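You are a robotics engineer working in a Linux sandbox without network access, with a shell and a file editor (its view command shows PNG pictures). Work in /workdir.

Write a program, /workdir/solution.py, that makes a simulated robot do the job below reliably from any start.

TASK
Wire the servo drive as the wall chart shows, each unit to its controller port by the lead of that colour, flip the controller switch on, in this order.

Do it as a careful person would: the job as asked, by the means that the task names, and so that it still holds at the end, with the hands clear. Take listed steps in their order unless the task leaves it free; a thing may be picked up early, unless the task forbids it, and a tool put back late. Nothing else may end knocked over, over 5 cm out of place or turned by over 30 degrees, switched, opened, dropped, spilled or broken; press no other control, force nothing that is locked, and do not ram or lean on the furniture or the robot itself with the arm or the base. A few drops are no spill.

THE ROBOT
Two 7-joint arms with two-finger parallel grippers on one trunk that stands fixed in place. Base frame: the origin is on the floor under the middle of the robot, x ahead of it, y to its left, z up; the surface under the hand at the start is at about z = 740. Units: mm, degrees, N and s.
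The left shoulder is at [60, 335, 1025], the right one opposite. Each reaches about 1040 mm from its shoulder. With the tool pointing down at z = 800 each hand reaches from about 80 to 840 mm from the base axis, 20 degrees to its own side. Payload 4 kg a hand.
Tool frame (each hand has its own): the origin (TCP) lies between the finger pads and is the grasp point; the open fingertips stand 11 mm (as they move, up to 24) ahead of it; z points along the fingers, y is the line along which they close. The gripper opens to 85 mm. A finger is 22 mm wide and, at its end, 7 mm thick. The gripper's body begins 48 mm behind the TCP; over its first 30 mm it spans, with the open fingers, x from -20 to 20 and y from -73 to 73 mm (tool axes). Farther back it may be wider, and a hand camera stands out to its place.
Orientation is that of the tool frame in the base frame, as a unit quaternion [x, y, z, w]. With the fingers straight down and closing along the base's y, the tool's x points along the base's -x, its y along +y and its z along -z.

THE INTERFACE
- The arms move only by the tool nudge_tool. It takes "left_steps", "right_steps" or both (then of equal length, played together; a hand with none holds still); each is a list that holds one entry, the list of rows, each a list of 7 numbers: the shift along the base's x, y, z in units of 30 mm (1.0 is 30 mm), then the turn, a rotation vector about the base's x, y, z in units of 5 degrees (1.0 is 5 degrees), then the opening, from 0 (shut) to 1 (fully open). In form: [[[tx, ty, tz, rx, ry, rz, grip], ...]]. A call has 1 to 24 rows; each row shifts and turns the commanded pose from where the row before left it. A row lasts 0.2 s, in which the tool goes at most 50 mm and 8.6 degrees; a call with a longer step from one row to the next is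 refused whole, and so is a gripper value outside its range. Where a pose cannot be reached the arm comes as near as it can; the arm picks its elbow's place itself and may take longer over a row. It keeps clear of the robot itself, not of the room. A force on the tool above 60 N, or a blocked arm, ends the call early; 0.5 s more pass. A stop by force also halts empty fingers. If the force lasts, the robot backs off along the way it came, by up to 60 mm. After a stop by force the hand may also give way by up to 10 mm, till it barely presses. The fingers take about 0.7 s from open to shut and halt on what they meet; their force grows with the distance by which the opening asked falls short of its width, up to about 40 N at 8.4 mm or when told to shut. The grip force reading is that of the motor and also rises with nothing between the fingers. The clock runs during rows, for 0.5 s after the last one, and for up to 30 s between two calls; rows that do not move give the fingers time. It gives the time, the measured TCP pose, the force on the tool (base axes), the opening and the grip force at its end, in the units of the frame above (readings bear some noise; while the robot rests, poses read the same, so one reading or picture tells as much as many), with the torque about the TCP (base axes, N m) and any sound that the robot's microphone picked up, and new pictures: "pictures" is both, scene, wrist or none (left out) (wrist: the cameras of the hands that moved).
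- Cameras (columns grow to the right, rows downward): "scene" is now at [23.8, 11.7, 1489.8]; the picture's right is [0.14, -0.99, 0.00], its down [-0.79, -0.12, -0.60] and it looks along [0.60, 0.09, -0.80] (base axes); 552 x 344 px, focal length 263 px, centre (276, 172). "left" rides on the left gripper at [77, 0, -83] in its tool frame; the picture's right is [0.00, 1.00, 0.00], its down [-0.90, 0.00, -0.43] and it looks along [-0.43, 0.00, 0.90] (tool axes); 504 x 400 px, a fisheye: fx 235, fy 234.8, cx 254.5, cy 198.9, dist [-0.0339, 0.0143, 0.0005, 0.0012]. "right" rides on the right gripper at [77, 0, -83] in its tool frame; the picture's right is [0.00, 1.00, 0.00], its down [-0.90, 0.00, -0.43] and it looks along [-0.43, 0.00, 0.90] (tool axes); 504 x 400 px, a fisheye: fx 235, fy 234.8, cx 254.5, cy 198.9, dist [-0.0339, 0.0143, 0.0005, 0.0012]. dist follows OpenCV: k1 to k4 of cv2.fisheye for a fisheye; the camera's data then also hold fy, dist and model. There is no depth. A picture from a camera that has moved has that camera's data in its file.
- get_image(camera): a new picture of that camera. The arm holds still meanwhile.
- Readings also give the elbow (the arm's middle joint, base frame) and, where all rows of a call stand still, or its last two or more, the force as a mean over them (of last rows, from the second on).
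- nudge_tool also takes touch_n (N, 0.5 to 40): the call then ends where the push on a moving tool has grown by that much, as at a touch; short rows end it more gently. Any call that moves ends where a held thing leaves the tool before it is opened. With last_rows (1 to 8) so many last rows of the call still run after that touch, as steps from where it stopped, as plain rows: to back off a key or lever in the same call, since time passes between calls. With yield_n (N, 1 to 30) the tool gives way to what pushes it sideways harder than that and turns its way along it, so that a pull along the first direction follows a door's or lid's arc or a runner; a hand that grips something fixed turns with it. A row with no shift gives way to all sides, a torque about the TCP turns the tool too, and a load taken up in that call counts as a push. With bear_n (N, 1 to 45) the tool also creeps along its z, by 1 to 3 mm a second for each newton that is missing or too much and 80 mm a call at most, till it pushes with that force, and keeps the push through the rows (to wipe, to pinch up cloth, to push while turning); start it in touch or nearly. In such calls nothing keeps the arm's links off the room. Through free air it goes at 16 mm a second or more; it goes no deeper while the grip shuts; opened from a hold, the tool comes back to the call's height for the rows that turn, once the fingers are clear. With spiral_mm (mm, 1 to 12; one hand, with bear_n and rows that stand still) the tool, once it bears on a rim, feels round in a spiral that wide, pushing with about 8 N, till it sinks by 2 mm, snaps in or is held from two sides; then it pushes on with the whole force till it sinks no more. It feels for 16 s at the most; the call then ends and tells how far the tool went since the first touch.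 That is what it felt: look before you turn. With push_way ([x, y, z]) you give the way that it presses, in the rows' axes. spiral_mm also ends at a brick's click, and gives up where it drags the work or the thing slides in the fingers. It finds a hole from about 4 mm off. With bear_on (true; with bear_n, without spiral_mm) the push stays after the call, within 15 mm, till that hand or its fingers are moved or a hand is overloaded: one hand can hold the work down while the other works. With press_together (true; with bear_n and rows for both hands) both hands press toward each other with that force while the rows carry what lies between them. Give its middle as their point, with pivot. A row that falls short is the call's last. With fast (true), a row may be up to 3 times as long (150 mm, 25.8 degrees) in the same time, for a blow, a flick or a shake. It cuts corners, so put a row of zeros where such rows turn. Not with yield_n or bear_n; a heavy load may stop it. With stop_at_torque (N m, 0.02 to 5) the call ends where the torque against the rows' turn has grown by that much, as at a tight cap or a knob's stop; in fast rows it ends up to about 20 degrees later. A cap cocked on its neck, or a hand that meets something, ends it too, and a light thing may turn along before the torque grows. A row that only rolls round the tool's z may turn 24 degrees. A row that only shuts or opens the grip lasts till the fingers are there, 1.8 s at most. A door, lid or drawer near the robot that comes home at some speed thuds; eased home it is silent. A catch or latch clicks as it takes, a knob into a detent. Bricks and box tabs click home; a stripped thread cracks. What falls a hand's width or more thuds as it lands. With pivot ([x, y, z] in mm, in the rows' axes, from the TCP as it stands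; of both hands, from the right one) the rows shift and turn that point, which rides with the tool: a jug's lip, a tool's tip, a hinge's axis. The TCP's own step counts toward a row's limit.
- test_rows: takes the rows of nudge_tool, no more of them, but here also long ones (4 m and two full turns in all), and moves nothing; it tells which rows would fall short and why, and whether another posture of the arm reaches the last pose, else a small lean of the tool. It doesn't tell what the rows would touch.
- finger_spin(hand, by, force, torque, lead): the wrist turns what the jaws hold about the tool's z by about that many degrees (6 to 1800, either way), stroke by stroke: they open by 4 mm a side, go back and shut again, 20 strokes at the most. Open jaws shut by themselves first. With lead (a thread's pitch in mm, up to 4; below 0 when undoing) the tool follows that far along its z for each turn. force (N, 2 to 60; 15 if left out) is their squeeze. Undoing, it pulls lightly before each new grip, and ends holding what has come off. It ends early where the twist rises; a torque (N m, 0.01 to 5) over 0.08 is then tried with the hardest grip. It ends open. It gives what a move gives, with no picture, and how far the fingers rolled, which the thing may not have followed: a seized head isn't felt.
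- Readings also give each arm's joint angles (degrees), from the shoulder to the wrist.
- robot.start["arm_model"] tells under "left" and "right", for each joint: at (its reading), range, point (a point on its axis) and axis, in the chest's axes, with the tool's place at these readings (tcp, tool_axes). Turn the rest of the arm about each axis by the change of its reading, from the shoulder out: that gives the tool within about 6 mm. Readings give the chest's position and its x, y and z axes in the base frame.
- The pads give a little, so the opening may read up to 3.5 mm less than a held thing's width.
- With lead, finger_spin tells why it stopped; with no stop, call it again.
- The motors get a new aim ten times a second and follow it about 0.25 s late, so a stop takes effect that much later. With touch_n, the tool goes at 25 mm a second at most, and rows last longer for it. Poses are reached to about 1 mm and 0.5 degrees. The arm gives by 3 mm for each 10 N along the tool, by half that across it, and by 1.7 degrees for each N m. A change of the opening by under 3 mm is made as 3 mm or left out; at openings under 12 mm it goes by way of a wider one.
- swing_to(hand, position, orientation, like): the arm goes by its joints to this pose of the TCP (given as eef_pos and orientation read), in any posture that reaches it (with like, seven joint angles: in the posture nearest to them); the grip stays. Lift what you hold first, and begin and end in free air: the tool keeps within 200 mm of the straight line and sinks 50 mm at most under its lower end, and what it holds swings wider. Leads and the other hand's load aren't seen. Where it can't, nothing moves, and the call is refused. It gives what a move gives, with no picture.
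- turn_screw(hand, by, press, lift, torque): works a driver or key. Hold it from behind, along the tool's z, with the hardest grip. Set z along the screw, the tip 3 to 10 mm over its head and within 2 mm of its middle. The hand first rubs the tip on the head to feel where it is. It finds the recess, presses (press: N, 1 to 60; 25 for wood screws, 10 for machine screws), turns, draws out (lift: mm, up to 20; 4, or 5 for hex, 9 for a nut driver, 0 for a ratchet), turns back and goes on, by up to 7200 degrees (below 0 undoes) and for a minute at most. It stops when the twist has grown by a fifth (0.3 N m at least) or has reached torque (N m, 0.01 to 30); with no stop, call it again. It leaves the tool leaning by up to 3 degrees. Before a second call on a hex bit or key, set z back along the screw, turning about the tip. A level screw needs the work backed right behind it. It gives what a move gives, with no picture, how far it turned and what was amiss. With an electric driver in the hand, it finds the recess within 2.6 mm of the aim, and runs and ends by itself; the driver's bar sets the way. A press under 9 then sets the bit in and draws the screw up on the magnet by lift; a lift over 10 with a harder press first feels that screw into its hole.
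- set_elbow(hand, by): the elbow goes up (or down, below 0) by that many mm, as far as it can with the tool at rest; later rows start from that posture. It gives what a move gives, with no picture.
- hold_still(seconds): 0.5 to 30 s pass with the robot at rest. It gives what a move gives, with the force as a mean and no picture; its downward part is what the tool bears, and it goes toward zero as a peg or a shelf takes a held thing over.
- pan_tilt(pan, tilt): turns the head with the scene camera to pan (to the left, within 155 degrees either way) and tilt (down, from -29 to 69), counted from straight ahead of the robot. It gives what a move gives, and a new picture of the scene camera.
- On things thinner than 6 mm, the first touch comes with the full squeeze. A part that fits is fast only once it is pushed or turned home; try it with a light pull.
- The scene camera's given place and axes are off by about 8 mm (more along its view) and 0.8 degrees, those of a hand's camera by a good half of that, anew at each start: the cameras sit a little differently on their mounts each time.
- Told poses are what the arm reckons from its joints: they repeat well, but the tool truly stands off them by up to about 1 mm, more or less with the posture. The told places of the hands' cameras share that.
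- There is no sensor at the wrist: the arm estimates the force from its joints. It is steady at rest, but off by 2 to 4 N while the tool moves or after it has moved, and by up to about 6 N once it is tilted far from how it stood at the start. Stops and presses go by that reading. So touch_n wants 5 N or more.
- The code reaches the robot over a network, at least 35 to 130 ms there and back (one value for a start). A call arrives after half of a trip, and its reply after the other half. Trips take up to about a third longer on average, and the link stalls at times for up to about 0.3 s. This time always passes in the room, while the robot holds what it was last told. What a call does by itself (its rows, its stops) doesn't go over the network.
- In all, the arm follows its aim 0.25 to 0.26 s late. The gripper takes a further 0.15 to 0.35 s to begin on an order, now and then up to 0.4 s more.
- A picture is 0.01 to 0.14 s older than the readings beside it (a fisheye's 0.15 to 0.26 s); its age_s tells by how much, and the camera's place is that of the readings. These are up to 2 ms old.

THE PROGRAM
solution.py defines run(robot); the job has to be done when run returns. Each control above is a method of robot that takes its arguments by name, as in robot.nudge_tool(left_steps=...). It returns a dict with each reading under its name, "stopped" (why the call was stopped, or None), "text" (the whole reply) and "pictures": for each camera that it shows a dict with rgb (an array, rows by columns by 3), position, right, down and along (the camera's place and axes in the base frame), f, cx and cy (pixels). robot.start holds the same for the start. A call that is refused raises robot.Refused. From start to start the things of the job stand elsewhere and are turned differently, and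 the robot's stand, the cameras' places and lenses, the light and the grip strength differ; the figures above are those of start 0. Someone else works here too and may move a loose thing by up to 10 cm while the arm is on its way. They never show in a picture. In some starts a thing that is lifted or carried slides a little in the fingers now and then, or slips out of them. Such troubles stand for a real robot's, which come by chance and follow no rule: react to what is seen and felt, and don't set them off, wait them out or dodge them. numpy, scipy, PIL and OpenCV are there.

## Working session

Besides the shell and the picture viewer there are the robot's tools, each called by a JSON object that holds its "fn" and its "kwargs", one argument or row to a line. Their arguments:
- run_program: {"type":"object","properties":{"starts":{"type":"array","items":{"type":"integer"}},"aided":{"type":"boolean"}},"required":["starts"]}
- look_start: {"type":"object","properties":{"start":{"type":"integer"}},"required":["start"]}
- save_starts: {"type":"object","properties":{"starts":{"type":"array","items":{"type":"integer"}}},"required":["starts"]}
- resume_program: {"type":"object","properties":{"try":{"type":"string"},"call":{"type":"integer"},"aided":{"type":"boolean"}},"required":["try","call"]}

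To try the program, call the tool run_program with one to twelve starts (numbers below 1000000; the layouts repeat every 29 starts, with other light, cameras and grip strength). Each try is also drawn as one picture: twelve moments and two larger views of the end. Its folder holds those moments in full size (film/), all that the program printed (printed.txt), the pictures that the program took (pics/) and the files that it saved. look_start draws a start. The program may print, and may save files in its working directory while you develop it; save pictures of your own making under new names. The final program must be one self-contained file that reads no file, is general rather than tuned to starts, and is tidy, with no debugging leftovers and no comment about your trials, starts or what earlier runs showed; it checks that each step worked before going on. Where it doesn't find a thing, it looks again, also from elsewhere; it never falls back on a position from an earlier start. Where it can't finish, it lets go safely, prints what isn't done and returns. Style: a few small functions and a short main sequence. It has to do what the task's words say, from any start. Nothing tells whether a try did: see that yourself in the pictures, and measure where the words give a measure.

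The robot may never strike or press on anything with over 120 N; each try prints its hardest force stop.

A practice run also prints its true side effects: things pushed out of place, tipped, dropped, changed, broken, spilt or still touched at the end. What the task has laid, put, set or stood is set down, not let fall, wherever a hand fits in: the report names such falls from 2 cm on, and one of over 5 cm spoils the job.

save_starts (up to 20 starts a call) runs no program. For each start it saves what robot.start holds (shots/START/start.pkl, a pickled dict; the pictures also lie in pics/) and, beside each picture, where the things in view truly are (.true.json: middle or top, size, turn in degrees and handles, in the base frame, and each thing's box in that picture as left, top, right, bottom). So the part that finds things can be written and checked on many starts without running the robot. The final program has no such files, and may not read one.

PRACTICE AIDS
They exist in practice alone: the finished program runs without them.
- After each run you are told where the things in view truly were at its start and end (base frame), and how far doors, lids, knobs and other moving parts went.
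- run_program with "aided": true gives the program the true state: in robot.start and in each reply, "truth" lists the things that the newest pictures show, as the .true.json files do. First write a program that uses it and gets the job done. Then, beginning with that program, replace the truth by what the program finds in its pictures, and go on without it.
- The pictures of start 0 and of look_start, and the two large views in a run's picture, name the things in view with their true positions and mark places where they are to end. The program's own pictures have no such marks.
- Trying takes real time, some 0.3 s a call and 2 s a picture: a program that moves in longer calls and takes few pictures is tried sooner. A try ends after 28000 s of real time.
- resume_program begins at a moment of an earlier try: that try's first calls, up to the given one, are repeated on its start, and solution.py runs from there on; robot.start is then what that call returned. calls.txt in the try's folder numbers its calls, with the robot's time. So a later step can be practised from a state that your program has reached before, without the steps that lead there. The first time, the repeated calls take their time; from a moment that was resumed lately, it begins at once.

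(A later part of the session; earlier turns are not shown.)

```bash
cd /workdir && sh() { awk -v a=$2 -v b=$3 '$2>=a && $2<=b' runs/018_start$1/log.txt | sed 's/  */ /g; s/ q [-0-9,]*//; s/stopped in row.*changed.*/TOUCH/' | cut -c1-150; }; sh 133 604 657 | grep -v SURV; echo; sh 113 1033 1075 | head -32; W=150 ./lg 018_start133 1270 1700 | grep -v 'push_home\|still_seated\|< aim\|> insert'
```

```text
 495 604.8 . r [575.6, -91.2, 859.9] lean 0.3 F [-0.3, -0.1, 0.6] gap 30.0
 496 604.8 < plug_grasp (red[530.2 -91. 749.6] yaw 4 pitch -4.7 26) ([-7. 0. 23.5] 23)
 496 604.8 > descend_and_grip (right ([525.2 -91.4 773.6] yaw4) 23)
 497 606.9 . r [576.1, -91.6, 860.6] lean 0.1 F [0.4, -1.6, 0.1] gap 22.8
 498 608.6 . r [525.5, -90.6, 818.4] lean 10.3 F [-0.5, 0.4, 1.0] gap 22.8
 499 611.4 . r [525.6, -91.4, 773.8] lean 10.3 F [0.1, 1.0, 2.2] gap 23.2
 500 613.0 . r [525.8, -91.0, 774.3] lean 10.5 F [0.6, 1.0, 3.1] gap 15.2
 501 617.1 . r [523.2, -91.9, 850.4] lean 14.9 F [-0.3, -1.3, -1.3] gap 15.2
 502 622.5 . r [585.9, -60.6, 809.4] lean 14.8 F [-0.3, -3.5, -0.2] gap 15.2
 503 622.5 < finger_offset ([585.9 -60.6 809.4] yaw-0 15.2) 2.4
 503 622.5 < aim (right [632.6 -60.1 786. ] red) [632.6 -61.5 786. ]
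 503 622.5 > insert (right [610.6 -61.5 809.5] 10.0)
 504 623.6 . r [594.4, -60.8, 809.1] lean 15.1 F [-0.1, -2.0, 1.4] gap 15.2
 505 624.6 . r [593.4, -62.1, 810.7] lean 15.1 F [0.0, -0.7, 0.5] gap 15.2
 506 627.3 . r [604.8, -61.8, 809.5] lean 14.7 F [-1.2, -0.7, -0.6] gap 15.2 TOUCH
 507 628.6 . r [605.0, -61.8, 809.8] lean 14.1 F [-7.7, -2.2, 0.7] gap 15.2
 508 630.0 . r [605.4, -61.5, 810.1] lean 13.8 F [-14.2, -3.3, 3.3] gap 15.2
 509 631.4 . r [606.2, -61.1, 809.5] lean 13.4 F [-18.8, -3.7, 4.2] gap 14.8
 510 632.8 . r [607.2, -60.8, 808.9] lean 12.9 F [-23.9, -5.4, 5.0] gap 15.2
 511 634.2 . r [607.6, -60.7, 808.6] lean 12.7 F [-29.0, -7.6, 5.3] gap 15.2
 512 635.5 . r [617.2, -59.6, 814.7] lean 13.2 F [-19.7, -3.0, 3.4] gap 2.4
 513 636.9 . r [617.3, -60.2, 815.0] lean 13.4 F [-29.7, -8.2, 15.1] gap 0.0
 514 638.3 . r [617.4, -60.2, 815.1] lean 13.0 F [-37.1, -10.5, 17.1] gap 0.0
 515 639.7 . r [617.7, -60.1, 815.3] lean 12.4 F [-41.6, -12.3, 19.0] gap 0.0
 516 641.1 . r [617.9, -60.1, 815.5] lean 11.9 F [-41.8, -12.2, 20.7] gap 0.0
 517 642.5 . r [618.1, -60.0, 815.7] lean 11.3 F [-42.0, -12.2, 22.0] gap 0.0
 518 643.8 . r [618.3, -60.0, 815.8] lean 10.7 F [-42.3, -11.8, 22.9] gap 0.0
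 519 645.2 . r [618.6, -60.1, 816.2] lean 10.1 F [-42.2, -11.4, 23.8] gap 0.0
 520 646.6 . r [618.9, -60.1, 816.4] lean 9.4 F [-42.1, -10.8, 24.3] gap 0.0
 521 648.2 . r [617.7, -60.3, 815.3] lean 12.3 F [-41.0, -10.9, 18.4] gap 0.0
 522 649.8 . r [616.8, -60.6, 815.3] lean 14.9 F [-5.4, -2.2, 8.1] gap 0.0
 523 650.7 . r [616.7, -60.6, 815.4] lean 15.2 F [-2.6, -2.0, 7.2] gap 0.0
 523 650.7 < push_home (right 46) False
 524 652.3 . r [600.6, -60.7, 813.7] lean 15.4 F [0.1, -1.0, 0.7] gap 0.0 stopped in row 3 (right hand): the held thing left the tool; the commanded p
 524 652.3 < insert False
 524 652.3 > put_back (right red[531. -91. 750.3] yaw 4 pitch -6.9 [-7. 0. 23.5])
 525 653.3 . r [600.6, -61.1, 854.2] lean 15.3 F [0.7, -0.8, 0.1] gap 0.0
 526 655.1 . r [600.6, -61.2, 854.7] lean 15.3 F [-0.5, -0.8, -0.3] gap 26.0
 527 656.2 . r [590.3, -61.1, 910.1] lean 15.4 F [-0.8, -1.0, 0.1] gap 26.0
 527 656.2 ! plug_in the red plug did not go in
 527 656.2 PRINT the red plug did not go in

 847 1033.2 . l [567.9, 60.1, 805.2] lean 15.3 F [0.1, 0.3, 1.8] gap 16.1
 848 1033.2 < finger_offset ([567.9 60.1 805.2] yaw0 16.1) -2.7
 848 1033.2 < aim (left [634. 59.6 786. ] yellow) [634. 60.8 786. ]
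 848 1033.2 > insert (left [612. 60.8 806. ] 30.0)
 849 1034.3 . l [575.3, 61.2, 806.1] lean 14.8 F [-0.2, 1.3, 2.9] gap 16.1
 850 1035.3 . l [575.4, 60.1, 806.2] lean 14.8 F [0.1, 1.6, 2.2] gap 16.1
 851 1038.4 . l [592.9, 60.9, 806.6] lean 14.8 F [-0.5, 2.2, 1.5] gap 16.1 TOUCH
 852 1039.7 . l [593.0, 60.6, 806.7] lean 14.7 F [-8.7, 4.5, 5.2] gap 16.1
 853 1041.1 . l [598.3, 60.7, 806.5] lean 14.8 F [-6.1, 4.1, 4.6] gap 16.1
 854 1042.5 . l [599.0, 60.4, 806.9] lean 14.5 F [-12.5, 5.5, 5.8] gap 16.1
 855 1043.9 . l [599.9, 60.6, 807.1] lean 14.4 F [-17.5, 6.2, 6.9] gap 16.1
 856 1045.3 . l [600.7, 60.2, 806.9] lean 14.0 F [-22.5, 7.6, 8.2] gap 16.1
 857 1046.6 . l [601.2, 60.1, 806.4] lean 13.6 F [-28.9, 9.5, 10.9] gap 16.1
 858 1048.0 . l [601.8, 60.5, 806.4] lean 13.0 F [-33.0, 10.5, 11.6] gap 16.1
 859 1049.4 . l [603.8, 60.4, 805.8] lean 12.5 F [-37.0, 11.5, 11.7] gap 16.1
 860 1050.8 . l [606.6, 60.4, 804.8] lean 12.4 F [-37.1, 11.6, 10.3] gap 16.1
 861 1052.2 . l [616.7, 60.6, 803.8] lean 12.9 F [-27.8, 8.1, 6.3] gap 16.1
 862 1053.5 . l [617.8, 60.6, 803.9] lean 12.9 F [-31.7, 10.1, 7.6] gap 16.1
 863 1054.9 . l [617.9, 60.6, 803.9] lean 12.5 F [-39.1, 12.2, 10.0] gap 16.1
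 864 1056.3 . l [618.1, 60.5, 804.0] lean 11.9 F [-43.1, 13.1, 11.4] gap 16.1
 865 1057.7 . l [618.4, 60.6, 804.1] lean 11.4 F [-43.3, 12.6, 12.4] gap 16.1
 866 1059.3 . l [617.8, 60.6, 803.6] lean 13.3 F [-12.9, 4.9, 2.3] gap 16.1
 867 1060.4 . l [617.5, 60.7, 803.5] lean 14.0 F [-2.8, 1.2, -4.2] gap 16.1
 867 1060.4 < push_home (left 46) False
 868 1062.4 . l [573.9, 60.4, 806.5] lean 14.9 F [0.3, 1.1, 0.5] gap 16.1
 869 1063.3 . l [574.8, 60.2, 807.2] lean 14.9 F [0.5, 1.4, 0.4] gap 16.1
 870 1064.3 . l [575.0, 61.3, 808.3] lean 14.9 F [0.5, 1.1, 0.4] gap 16.1
 871 1067.5 . l [594.1, 61.0, 809.0] lean 15.1 F [-0.5, 0.4, 0.9] gap 16.1 TOUCH
 872 1068.7 . l [571.8, 61.5, 808.6] lean 14.9 F [1.6, 1.8, 0.5] gap 16.1
 873 1069.7 . l [574.5, 61.0, 803.4] lean 14.9 F [0.8, 2.3, 1.6] gap 16.1
 874 1070.7 . l [575.5, 60.6, 804.0] lean 14.9 F [0.7, 2.7, 1.6] gap 16.1
 875 1072.9 . l [583.7, 60.2, 804.2] lean 15.1 F [-0.9, 1.1, 0.7] gap 16.1 TOUCH
1123 1277.5 < plug_grasp (black[484.2 32.2 748. ] yaw -74 pitch 0.0 44) ([-7. 0. 20.] 30)
1138 1311.2 < insert True
1175 1342.8 SURVEY 1140 1175 red -97,-108,9/-69 | yellow -95,350,9/-11 -73,478,10/-10
1175 1342.8 > plug_in (yellow[559.5 438.2 750. ] yaw -10 pitch -0.6 1 14)
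1186 1353.1 < plug_grasp (yellow[559.3 437.9 748. ] yaw -11 pitch 0.0 14) ([-7. 0. 20.] 30)
1203 1386.4 < insert True
1240 1417.0 SURVEY 1205 1240 red -97,-108,10/-69 | yellow -94,347,9/-0
1240 1417.0 > plug_in (yellow[539. 307.3 749.3] yaw -0 pitch 0.2 0 20)
1251 1426.4 < plug_grasp (yellow[538.3 307.1 748. ] yaw 0 pitch 0.0 20) ([-7. 0. 20.] 30)
1266 1463.9 < insert True
1268 1466.7 > check_seats ()
1395 1644.5 SURVEY 1359 1395 red -97,-109,10/-69
1395 1644.5 > plug_in (red[ 536.1 -148.7 749.5] yaw -69 pitch 2.8 1 14)
1406 1654.5 < plug_grasp (red[ 536.5 -149.5 747.5] yaw -68 pitch 0.0 14) ([-11. 0. 23.5] 23)
1420 1685.1 < insert True
1422 1688.0 > check_seats ()
```

```bash
cd /workdir && ls && wc -l src/* && cat build.sh && cat src/p1_view.py src/p2*.py
```

```text
__pycache__
build.sh
dev
lg
pics
runs
shots
solution.py
src
src_v1
src_v2
start0
tmp
   68 src/dbg.py
  124 src/p1_view.py
  104 src/p2_sockets.py
  128 src/p3_leads.py
  181 src/p4_hand.py
  254 src/p5_work.py
  115 src/p6_main.py
  974 total
#!/bin/sh
cat src/p1_view.py src/p2_sockets.py src/p3_leads.py src/p4_hand.py src/p5_work.py src/p6_main.py > solution.py
[ "$1" = final ] || cat src/dbg.py $1 >> solution.py
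python3 -m py_compile solution.py && wc -l solution.py
"""Wires each unit of the servo drive to its controller port and turns the controller on.

Millimetres and degrees in the base frame. The sockets stand in one row that faces the robot, and
the ring round each has the colour that the wall chart gives to its lead.
"""
from collections import namedtuple

import cv2
import numpy as np
from scipy import ndimage
from scipy.optimize import least_squares
from scipy.spatial.transform import Rotation

TABLE = 740.0
SOCKET_HEIGHT = 46.0
RING_RADIUS = 14.0
BENCH_DEPTH = 335.0
PIN = {'green': 10.0, 'red': 10.0, 'blue': 13.0, 'black': 30.0, 'yellow': 30.0}
WIDTH = {'green': 15.0, 'red': 15.0, 'blue': 15.0, 'black': 16.0, 'yellow': 16.0}
COLOURS = list(PIN)
X, Y, Z = np.eye(3)


class Trouble(Exception):
    """A step did not work."""


class Blocked(Trouble):
    """A plug cannot be taken as it lies."""


class TooFar(Trouble):
    """No hand reaches both a plug and where it has to go."""


def turn(axes, *angles):
    """Rotation about the named base axes, in the order given."""
    matrix = np.eye(3)
    for axis, angle in zip(axes, angles):
        matrix = Rotation.from_euler(axis, angle, degrees=True).as_matrix() @ matrix
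    return matrix


def heading(yaws):
    """Level unit vectors at some angles from x."""
    angles = np.radians(yaws)
    return np.stack([np.cos(angles), np.sin(angles), 0 * angles], -1)


def bearing(vector):
    return np.degrees(np.arctan2(vector[1], vector[0]))


def grid(xs, ys, zs):
    return np.stack(np.meshgrid(xs, ys, zs, indexing='ij'), -1).squeeze()


def ramp(value, low, high):
    return np.clip((value - low) / (high - low), 0, 1)


def peaks(score, least, spacing):
    """Indices of the local maxima of an array, the highest first."""
    top = np.argwhere((score > least) & (score == ndimage.maximum_filter(score, spacing)))
    return sorted(map(tuple, top), key=lambda at: -score[at])


# ---------------------------------------------------------------- pictures

class View:
    """A picture of a hand's camera. `mount` is that camera's shift and turn from its told place."""

    FIRST_FINGER_ROW = 224

    def __init__(self, picture, mount):
        self.data, self.mount = picture, mount
        self.rgb = picture['rgb'].astype(np.float32)
        self.origin = np.array(picture['position'], float)
        self.axes = Rotation.from_matrix(np.transpose([picture[k] for k in ('right', 'down', 'along')])).as_matrix()
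        rows, columns = np.indices(self.rgb.shape[:2])
        self.usable = (rows < self.FIRST_FINGER_ROW) & (np.hypot(columns - picture['cx'], rows - picture['cy']) < 245)
        self.shares = self.colour_shares()

    def pixels(self, points, mount=None):
        mount, data = self.mount if mount is None else mount, self.data
        local = ((points - self.origin) @ self.axes - mount[:3]) @ Rotation.from_rotvec(np.radians(mount[3:])).as_matrix()
        radius = np.hypot(local[..., 0], local[..., 1]) + 1e-9
        angle = np.arctan2(radius, local[..., 2])
        scale = angle * np.polyval([*data['dist'][::-1], 1], angle ** 2) / radius
        return local[..., :2] * scale[..., None] * [data['f'], data['fy']] + [data['cx'], data['cy']]

    def grey(self, points):
        """How light the picture is where the points appear."""
        return ndimage.map_coordinates(self.rgb.min(2), np.moveaxis(self.pixels(points), -1, 0)[::-1], order=1)

    def shows(self, points):
        return bool(np.isfinite(self.sample(self.rgb[..., 0], points)).all())

    def sample(self, image, points):
        """The image's values where the points appear; NaN where they are out of sight."""
        at = self.pixels(points).reshape(-1, points.shape[-2], 2).astype(np.float32)
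        image = np.where(self.usable.reshape(self.usable.shape + (1,) * (image.ndim - 2)), image, np.nan)
        planes = [cv2.remap(np.ascontiguousarray(plane, np.float32), at, None, cv2.INTER_LINEAR, borderValue=np.nan)
                  for plane in np.moveaxis(np.atleast_3d(image), -1, 0)]
        return np.stack(planes, -1).reshape(points.shape[:-1] + image.shape[2:])

    def colour_shares(self):
        """For each pixel, how far it has the colour of each lead, from 0 to 1."""
        rgb = cv2.GaussianBlur(self.rgb, (0, 0), 0.5)
        plain = rgb[self.usable]
        plain = plain[plain.sum(1) > np.percentile(plain.sum(1), 50)]
        white = np.median(plain, 0)
        red, green, blue = np.moveaxis(rgb / white, -1, 0)
        light = np.maximum(np.maximum(red, green), blue)
        tints = {'green': (green - np.maximum(red, blue)) / 0.43,
                 'red': (red - green - 1.5 * abs(green - blue)) / 0.6,
                 'blue': (blue - np.maximum(red, green)) / 0.42,
                 'yellow': (green - blue - 0.5 * abs(red - 1.25 * green)) / 0.55}
        shares = {name: ramp(tint / np.maximum(light, 0.3), 0.2, 0.8) for name, tint in tints.items()}
        round_about = cv2.morphologyEx(np.minimum((rgb / white).min(2), 1.1), cv2.MORPH_CLOSE, np.ones((45, 45)))
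        dark = ramp(light / np.maximum(round_about, 0.1), 0.7, 0.52) * ramp(round_about, 0.35, 0.48)
        shares['black'] = dark * (1 - ramp(sum(shares.values()), 0, 0.5))
        return np.dstack([shares[name] for name in COLOURS]).astype(np.float32)


# ---------------------------------------------------------------- sockets

def rings_seen(view, face, step):
    """Centres and scores of the socket rings that a view shows on the upright plane x = face."""
    span = np.arange(-18, 18.1, step)
    radius = np.hypot(*np.meshgrid(span, span))
    pattern = np.select([radius < 2.5, radius < 9, radius < RING_RADIUS], [0, 0.45, 0], 1).astype(np.float32)
    counted = ((radius < 2.5) | ((radius > 6.5) & (radius < 17.5))).astype(np.float32)
    plane = grid(face, view.origin[1] + np.arange(-420, 420, step), TABLE + SOCKET_HEIGHT + np.arange(-26, 26.1, step))
    image = view.sample(view.rgb.min(2), plane)
    score = cv2.matchTemplate(np.nan_to_num(image), pattern, cv2.TM_CCOEFF_NORMED, mask=counted)
    half = len(span) // 2
    hidden = ndimage.maximum_filter(np.isnan(image), len(span))[half:-half, half:-half]
    score[hidden | ~(score < 1)] = 0
    return [(plane[i + half, j + half], score[i, j]) for i, j in peaks(score, 0.7, len(span) // 2)]


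def find_face(views):
    """The x of the plane on which the views show the rings best."""
    def fit(face):
        return sum((score - 0.7) * ramp(abs(centre[2] - TABLE - SOCKET_HEIGHT), 9, 0)
                   for view in views for centre, score in rings_seen(view, face, 2))
    return max(np.arange(500.0, 780, 6), key=fit)


def ring_sighting(view, centre):
    """Fits a circle to a ring's rim. Gives its colour, centre and pixel, or None if it is not round."""
    angles = np.linspace(0, 2 * np.pi, 48, endpoint=False)
    spokes = np.stack([0 * angles, np.cos(angles), np.sin(angles)], -1)
    radii = np.arange(11, 17.6, 0.1)
    for _ in range(3):
        profile = view.grey(centre + spokes[:, None] * radii[:, None])
        rim = radii[ndimage.gaussian_filter1d(profile, 4, order=1, mode='nearest').argmax(1)]
        fit = least_squares(lambda q: spokes[:, 1:] @ q[:2] + q[2] - rim, [0, 0, RING_RADIUS], loss='cauchy', f_scale=0.3)
        centre = centre + [0, *fit.x[:2]]
    shares = view.sample(view.shares, centre + spokes * 11.5).mean(0)
    shares[COLOURS.index('black')] = 0.2
    if np.std(fit.fun) < 0.35 + 0.002 * np.linalg.norm(centre - view.origin) and np.isfinite(shares).all():
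        return COLOURS[shares.argmax()], centre, view.pixels(centre)


def sightings(views, face):
    found = [(view, ring_sighting(view, centre)) for view in views for centre, _ in rings_seen(view, face, 1)]
    return [(view, *ring) for view, ring in found if ring]


def pair_sockets(seen):
    """Per colour the two places with the most sightings, the right one first: an array 5 x 2 x 3."""
    sockets = []
    for name in COLOURS:
        centres, pair = np.array([centre for _, colour, centre, _ in seen if colour == name]), []
        while len(centres) and len(pair) < 2:
            together = abs(centres[:, 1] - centres[:, 1:2]) < 25
            group = together[together.sum(1).argmax()]
            pair.append(np.median(centres[group], 0))
            centres = centres[~group]
        if len(pair) < 2:
            return None
        sockets.append(sorted(pair, key=lambda centre: centre[1]))
    return np.array(sockets)


def adjust(seen, sockets, mount):
    """Bundle adjustment: the sockets and the camera's mount that explain one hand's sightings best."""
    matched = []
    for view, colour, centre, pixel in seen:
        off = abs(sockets[COLOURS.index(colour), :, 1] - centre[1])
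        if off.min() < 20:
            doubt = 0.3 if np.linalg.norm(centre - view.origin) < 260 else 0.9
            matched.append((view, (COLOURS.index(colour), off.argmin()), pixel, doubt))

    def row(q):
        return np.stack(np.broadcast_arrays(q[6], q[7:].reshape(-1, 2), TABLE + SOCKET_HEIGHT), -1)

    def misfit(q):
        places = row(q)
        return np.concatenate([(view.pixels(places[at], q[:6]) - pixel) / doubt for view, at, pixel, doubt in matched]
                              + [q[:3] / [3, 3, 6], q[3:6] / 0.4, (places - sockets).ravel() / 30])
    start = np.r_[mount, sockets[..., 0].mean(), sockets[..., 1].ravel()]
    best = least_squares(misfit, start, loss='soft_l1').x
    return row(best), best[:6]


def find_hole(view, socket, square):
    """The middle of a socket's dark hole, or None if it is hidden."""
    across, up = np.meshgrid(*2 * [np.arange(-8, 8.1, 0.25)], indexing='ij')
    radius = np.hypot(across, up)
    pattern = ramp(np.maximum(abs(across) / 6, abs(up) / 4) if square else radius / 2.9, 0.8, 1.2).astype(np.float32)
    plane = socket + grid(0, *2 * [np.arange(-15, 15.1, 0.25)])
    score = cv2.matchTemplate(view.grey(plane), pattern, cv2.TM_CCOEFF_NORMED, mask=np.float32(radius < 8))
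    if score.max() > 0.7:
        return plane[tuple(np.add(peaks(score, 0.7, 1)[0], len(radius) // 2))]


def finger_offset(view, place, axes, gap):
    """How far to the left of their told place a view shows the fingers: the line that mirrors their light edges."""
    middles, outward = np.arange(-5, 5.01, 0.1), np.arange(0, 9, 0.1)
    edges = []
    for side in (-1, 1):
        across = middles[:, None, None] + side * (gap / 2 + outward[:, None])
        profile = view.grey(place + np.stack(np.broadcast_arrays(11, across, np.arange(-4, 9.0)), -1) @ axes.T).mean(2)
        edges.append(np.maximum(np.gradient(profile, axis=1) * np.sign(4 - outward), 0))
    return middles[(edges[0] * edges[1]).sum(1).argmax()]
```

```bash
cd /workdir && cat src/p3_leads.py src/p4_hand.py
```

```text
# ---------------------------------------------------------------- leads

class Plug(namedtuple('Plug', 'colour centre yaw pitch')):
    """The middle of a plug's body and the way its pin points; pitch is upward."""

    @property
    def axes(self):
        return turn('yz', -self.pitch, self.yaw)


def agreed(views, points):
    """Per colour, how surely there is a lead at the points: all near views have to show it there."""
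    shares = np.array([view.sample(view.shares, points) for view in views])
    distance = np.array([np.linalg.norm(points - view.origin, axis=-1) for view in views])
    distance[np.isnan(shares[..., 0])] = np.inf
    second = np.sort(distance, 0)[1]
    shares[distance > 1.25 * second] = 1
    return np.where(np.isfinite(second)[..., None], np.fmin.reduce(shares, 0), 0)


class Scan:
    """What some views show of the leads over a part of the bench."""

    STEP = 2.0

    def __init__(self, views, low, high):
        self.views, self.found = views, {}
        self.heights = TABLE + np.r_[-18, -10, -4, 2:52:4]
        self.points = grid(*(np.arange(a, b, self.STEP) for a, b in zip(low[:2], high[:2])), self.heights)
        self.shares = np.stack([agreed(views, self.points[:, :, k]) for k in range(len(self.heights))], 2)
        self.plan = self.shares.max(2)

    def lookup(self, image, points):
        """The values of a map of the scan under some points."""
        cells = (points[..., :2] - self.points[0, 0, 0, :2]) / self.STEP
        return ndimage.map_coordinates(image, np.moveaxis(cells, -1, 0), order=1)

    def room(self, colour, points):
        """How far points are, seen from above, from the leads of other colours."""
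        others = np.delete(self.plan, COLOURS.index(colour), 2).max(2) > 0.5
        return self.lookup(self.STEP * ndimage.distance_transform_edt(~others), points)

    def follow(self, plug):
        """The way of a plug's cord: the smooth line from its sleeve that keeps best to its colour."""
        own = self.shares[..., COLOURS.index(plug.colour)]
        merit = ndimage.gaussian_filter(np.maximum(own.max(2), 0.4 * self.plan.max(2)), 0.7)
        bends = np.arange(-27, 28, 9.0)
        ways, yaws, scores = (plug.centre - 24 * plug.axes[:, 0])[None, None], np.array([plug.yaw + 180]), np.zeros(1)
        for _ in range(64):
            yaws = (yaws[:, None] + bends).ravel()
            ends = np.repeat(ways[:, -1], len(bends), 0) + 6 * heading(yaws)
            scores = (scores[:, None] - (bends / 40) ** 2).ravel() + self.lookup(merit, ends)
            order = np.argsort(-scores)
            kept = order[np.sort(np.unique(np.round(np.c_[ends / 2.5, yaws / 9])[order], axis=0, return_index=True)[1])[:500]]
            ways, yaws, scores = np.concatenate([ways[kept // len(bends)], ends[kept, None]], 1), yaws[kept], scores[kept]
        weights = np.array([self.lookup(level, ways[0]) for level in np.moveaxis(own, 2, 0)]) ** 4 + 1e-9
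        return np.c_[ways[0, :, :2], ndimage.median_filter(self.heights @ weights / weights.sum(0), 5, mode='nearest')]

    def guesses(self, colour):
        """Rough plugs: places where a lead is thick and goes on to one side only."""
        own = self.shares[:, :, 3:, COLOURS.index(colour)]
        thick, yaws = ndimage.gaussian_filter(own, (2, 2, 1)), np.arange(0, 360, 10)
        lumps = [self.points[i, j, k + 3] for i, j, k in peaks(thick, 0.5, (9, 9, 40)) if i < len(thick) - 6]
        for lump in [lump for lump in lumps if len(self.near_views(lump)) > 1][:8]:
            rays = self.lookup(own.max(2), lump + heading(yaws)[:, None] * np.arange(2, 42, 2)[:, None])
            score = rays.sum(1) + np.roll(rays[:, :7].sum(1) - 0.3 * rays[:, 11:].sum(1), len(yaws) // 2)
            yaw = yaws[score.argmax()] - 180
            yield Plug(colour, lump, yaw, 0)
            if abs(yaw) > 60:
                yield Plug(colour, lump, yaw + 180, 0)

    def plugs(self, colour, *expected):
        """The plugs of a colour, loose or not, the clearest first."""
        if colour not in self.found:
            guesses = [(self.near_views(guess.centre), guess) for guess in (*expected, *self.guesses(colour))]
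            fits = [fit_plug(views, guess) for views, guess in guesses if len(views) > 1]
            plugs = self.found[colour] = []
            for plug, match in sorted(fits, key=lambda fit: -fit[1]):
                if match > 0.55 and all(np.linalg.norm(plug.centre - other.centre) > 14 for other in plugs):
                    plugs.append(plug)
        return self.found[colour]

    def near_views(self, point):
        around = point + 20 * heading(np.arange(0, 360, 90))
        showing = [view for view in self.views if view.shows(around)]
        return sorted(showing, key=lambda view: np.linalg.norm(view.origin - point))[:3]


def plug_parts(colour):
    """Corner points of a plug's body and of the sleeve behind it."""
    half, round_ = WIDTH[colour] / 2, np.linspace(0, 2 * np.pi, 8, endpoint=False)
    outline = [(a * u, b * v) for a, b in ((half, half - 3), (half - 3, half)) for u in (-1, 1) for v in (-1, 1)]
    body = [(x, y * k, z * k) for x, k in ((-15, 0.6), (-11.5, 1), (15, 1)) for y, z in outline]
    sleeve = [(x, r * np.cos(a), r * np.sin(a)) for x, r in ((-27, 3), (-14, 4.2)) for a in round_]
    return np.array(body), np.array(sleeve)


def inside(corners, pixels):
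    """How far pixels lie inside the convex hull of some corners, from 0 to 1 across its edge."""
    hull = corners[cv2.convexHull(corners.astype(np.float32), returnPoints=False)[:, 0]]
    normals = (np.roll(hull, -1, 0) - hull) @ [[0, 1], [-1, 0]]
    normals /= np.linalg.norm(normals, axis=1, keepdims=True)
    return ramp((pixels @ normals.T - (hull * normals).sum(1)).min(1), -1.2, 1.2)


def fit_plug(views, guess, parts=None):
    """Fits the outline of a plug, or of other convex parts, to some views. Gives its pose and how well it matches."""
    parts, patches = parts or plug_parts(guess.colour), []
    for view in views:
        middle, *rim = view.pixels(guess.centre + 26 * np.array([0 * X, X, Y, -X, -Y]))
        offsets = np.moveaxis(np.indices(view.usable.shape)[::-1], 0, -1) - middle
        rows, columns = np.nonzero(view.usable & (np.linalg.norm(offsets, axis=-1) < np.linalg.norm(rim - middle, axis=1).max()))
        shares = view.shares[rows, columns]
        own = shares[:, COLOURS.index(guess.colour)]
        patches.append((np.c_[columns, rows], own, 1 - np.clip(shares.sum(1) - own, 0, 0.9)))
    own, weight = (np.concatenate([patch[k] for patch in patches]) for k in (1, 2))

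    def cover(q):
        axes = turn('yz', -q[4], q[3])
        return np.concatenate([np.max([inside(view.pixels(q[:3] + part @ axes.T), patch[0]) for part in parts], 0)
                               for view, patch in zip(views, patches)])
    best = least_squares(lambda q: np.r_[(cover(q) - own) * weight, q[4] / 8], [*guess.centre, guess.yaw, guess.pitch],
                         x_scale=[1, 1, 1, 4, 4], max_nfev=25, xtol=1e-4, ftol=1e-4).x
    covered = cover(best)
    match = np.average(own, weights=covered * weight + 1e-9) - np.average(own, weights=1.001 - covered)
    return Plug(guess.colour, best[:3], (best[3] + 180) % 360 - 180, best[4]), match


# ---------------------------------------------------------------- arms

def tool(yaw=0, lean=15):
    """The tool's axes: fingers down, their tips ahead by `lean`, the camera behind them."""
    return turn('yz', -lean, yaw) @ np.diag([-1.0, 1, -1])


class Hand:
    """One arm. A pose is a pair of a place and the tool's axes."""

    POSTURE = [-66, 37, -84, 101, -138, -69, -27]

    def __init__(self, robot, name):
        self.robot, self.name, self.side = robot, name, 1 if name == 'left' else -1
        self.reply, self.opening, self.heard = robot.start, 85.0, ''
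        self.mount, self.sockets = np.zeros(6), None
        self.home = (np.array([480.0, self.side * 420, TABLE + 260]), tool(0, 10))

    place = property(lambda self: np.array(self.reply[self.name + '_eef_pos']))
    axes = property(lambda self: Rotation.from_quat(self.reply[self.name + '_orientation']).as_matrix())
    force = property(lambda self: np.array(self.reply[self.name + '_wrist_force']))
    gap = property(lambda self: self.reply[self.name + '_finger_gap'])
    twisted = property(lambda self: np.abs(np.subtract(self.reply[self.name + '_joint angles'], self.POSTURE)).max() > 25)

    def row(self, shift=(0, 0, 0), rotation=(0, 0, 0)):
        return np.r_[np.divide(shift, 30), np.divide(rotation, 5), self.opening / 85].tolist()

    def rows(self, poses, step, swing):
        rows, (place, axes) = [], (self.place, self.axes)
        for next_place, next_axes in poses:
            shift, rotation = next_place - place, Rotation.from_matrix(next_axes @ axes.T).as_rotvec(degrees=True)
            count = int(max(np.linalg.norm(shift) / step, np.linalg.norm(rotation) / swing)) + 1
            rows += [self.row(shift / count, rotation / count)] * count
            place, axes = next_place, next_axes
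        return rows

    def play(self, rows, **options):
        """Runs rows; tells whether they ran to their end."""
        for first in range(0, len(rows), 24):
            self.reply = self.robot.nudge_tool(**{self.name + '_steps': [rows[first:first + 24]]}, **options)
            self.heard += ''.join(line for line in self.reply['text'].splitlines() if line.startswith('heard'))
            if self.reply['stopped']:
                return False
        return True

    def move(self, *poses, step=45, rest=2, **options):
        """Goes through poses; tells whether the hand got to the last one."""
        ran = self.play(self.rows(poses, step, 8) + [self.row()] * rest, **options)
        return ran and np.linalg.norm(self.place - poses[-1][0]) < 8

    def shift(self, by, step=25, rest=2, **options):
        return self.move((self.place + by, self.axes), step=step, rest=rest, **options)

    def grip(self, opening):
        if opening != self.opening:
            self.opening = opening
            self.play([self.row()] * 3)

    def reaches(self, *poses):
        """Whether the arm can go through some poses, if need be by way of its parking place."""
        for _ in range(2):
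            if 'every row' in self.robot.test_rows(**{self.name + '_steps': [self.rows(poses, np.inf, np.inf)]})['text']:
                return True
            if not self.park():
                break
        return False

    def look(self):
        return View(self.robot.get_image(camera=self.name)['pictures'][self.name], self.mount)

    def look_from(self, poses):
        """Pictures from those of the poses that the arm gets to."""
        return [self.look() for pose in poses if self.reaches(pose) and self.move(pose)]

    def rise(self):
        """Lifts the hand clear of leads and units."""
        if self.place[2] < TABLE + 105:
            self.shift(Z * (TABLE + 115 - self.place[2]), rest=0)

    def park(self):
        """Takes the hand out of the way and the arm into its working posture. Tells whether it had to move."""
        away = np.linalg.norm(self.place - self.home[0]) > 30
        if away:
            self.rise()
            self.move(self.home, rest=0)
            if self.twisted:
                self.unfold()
        return away

    def unfold(self):
        """Takes the posture with the elbow out and the wrist bent backward, in which the hand can turn both ways."""
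        for lean in (None, 50, 35, 65):
            if lean:
                self.move((np.array([500.0, self.side * 330, TABLE + 280]), tool(0, lean)))
            try:
                self.reply = self.robot.swing_to(hand=self.name, position=self.home[0].tolist(), like=self.POSTURE,
                                                 orientation=Rotation.from_matrix(self.home[1]).as_quat().tolist())
            except self.robot.Refused:
                continue
            if not self.twisted:
                return


class Bench:
    """The two hands, and what they have seen. A seat is the hand and pose with which a plug snapped in."""

    def __init__(self, robot):
        self.hands = [Hand(robot, 'left'), Hand(robot, 'right')]
        self.sockets = self.scan = None
        self.seats = {colour: [None, None] for colour in COLOURS}

    face = property(lambda self: self.sockets[0, 0, 0])

    def use(self, hand):
        for other in self.hands:
            if other is not hand:
                other.park()
        hand.rise()
        return hand

    def nearest(self, y):
        """The hands, first the one on the side of y."""
        return self.hands if y > 0 else self.hands[::-1]

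    def find_sockets(self):
        """Finds the row of sockets, then lets each hand measure it and its own camera."""
        far = {hand: [] for hand in self.hands}
        for x in (440, 390, 490):
            for hand in self.hands:
                far[hand] += self.use(hand).look_from([(np.array([x, hand.side * y, TABLE + 260]), tool(0, 25)) for y in (300, 100)])
            views = sum(far.values(), [])
            self.sockets = pair_sockets(sightings(views, find_face(views)))
            if self.sockets is not None:
                break
        else:
            raise Trouble('the ten sockets were not found')
        rough = self.sockets
        for hand in self.hands[::-1]:
            row = sorted(rough.reshape(-1, 3), key=lambda socket: -hand.side * socket[1])
            turns = [((row[0] + row[1]) / 2, turn('xz', roll, yaw)) for roll, yaw in ((0, 35), (30, 0), (0, -35), (-30, 0))]
            turns += [(row[3], turn('xz', roll * hand.side, yaw * hand.side)) for roll, yaw in ((0, 20), (-30, 0), (15, -35))]
            poses = [(socket + about @ [-80, 0, 65], about @ tool()) for socket, about in turns]
            views = far[hand] + self.use(hand).look_from(poses)
            hand.sockets = rough
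            for _ in range(2):
                hand.sockets, hand.mount[:] = adjust(sightings(views, hand.sockets[0, 0, 0]), hand.sockets, hand.mount)
        left, right = (hand.sockets for hand in self.hands)
        self.sockets = np.where(left[..., 1:2] > 0, left, right)

    def survey(self):
        """The scan of the whole bench from above; a new one if anything has been handled since the last."""
        if self.scan is None:
            right_end, left_end = self.sockets[..., 1].min() - 75, self.sockets[..., 1].max() + 145
            ys = np.linspace(right_end + 30, left_end - 30, 11)
            places = [np.array([self.face - (243 if k % 2 else 73), y, TABLE + 177]) for k, y in enumerate(ys)]
            views = []
            for hand in sorted(self.hands, key=lambda hand: abs(hand.place[1])):
                own = sorted((place for place in places if self.nearest(place[1])[0] is hand), key=lambda place: abs(place[1]))
                self.use(hand).grip(30)
                views += hand.look_from([(place, tool(0, 0)) for place in own])
            self.scan = Scan(views, (self.face - 440, right_end), (self.face - 2, left_end))
        return self.scan

    def inspect(self, hand, point):
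        """Scans the surroundings of a point from near by."""
        self.use(hand).grip(30)
        poses = [(point + [0, 65 * hand.side, 105], tool()), (point + [0, -65 * hand.side, 105], tool()), (point + [45, 0, 110], tool(0, 0))]
        poses = [(np.array([min(x, self.face - 45), y, max(z, TABLE + 110)]), axes) for (x, y, z), axes in poses]
        views = hand.look_from(poses)
        if len(views) < 3:
            views += hand.look_from([(place + [-25, 110 * hand.side, 20], axes) for place, axes in poses[1:]])
        if len(views) < 2:
            raise Blocked('no near view could be had')
        return Scan(views, point - 90, np.minimum(point + 90, [self.face - 2, np.inf, np.inf]))

    def loose_plugs(self, colour):
        """The plugs of a lead that are seen lying about, the right one first."""
        sockets = self.sockets[COLOURS.index(colour)]
        plugs = [plug for plug in self.survey().plugs(colour) if np.linalg.norm(sockets - 20 * X - plug.centre, axis=1).min() > 20]
        return sorted(plugs[:self.seats[colour].count(None)], key=lambda plug: plug.centre[1])
```

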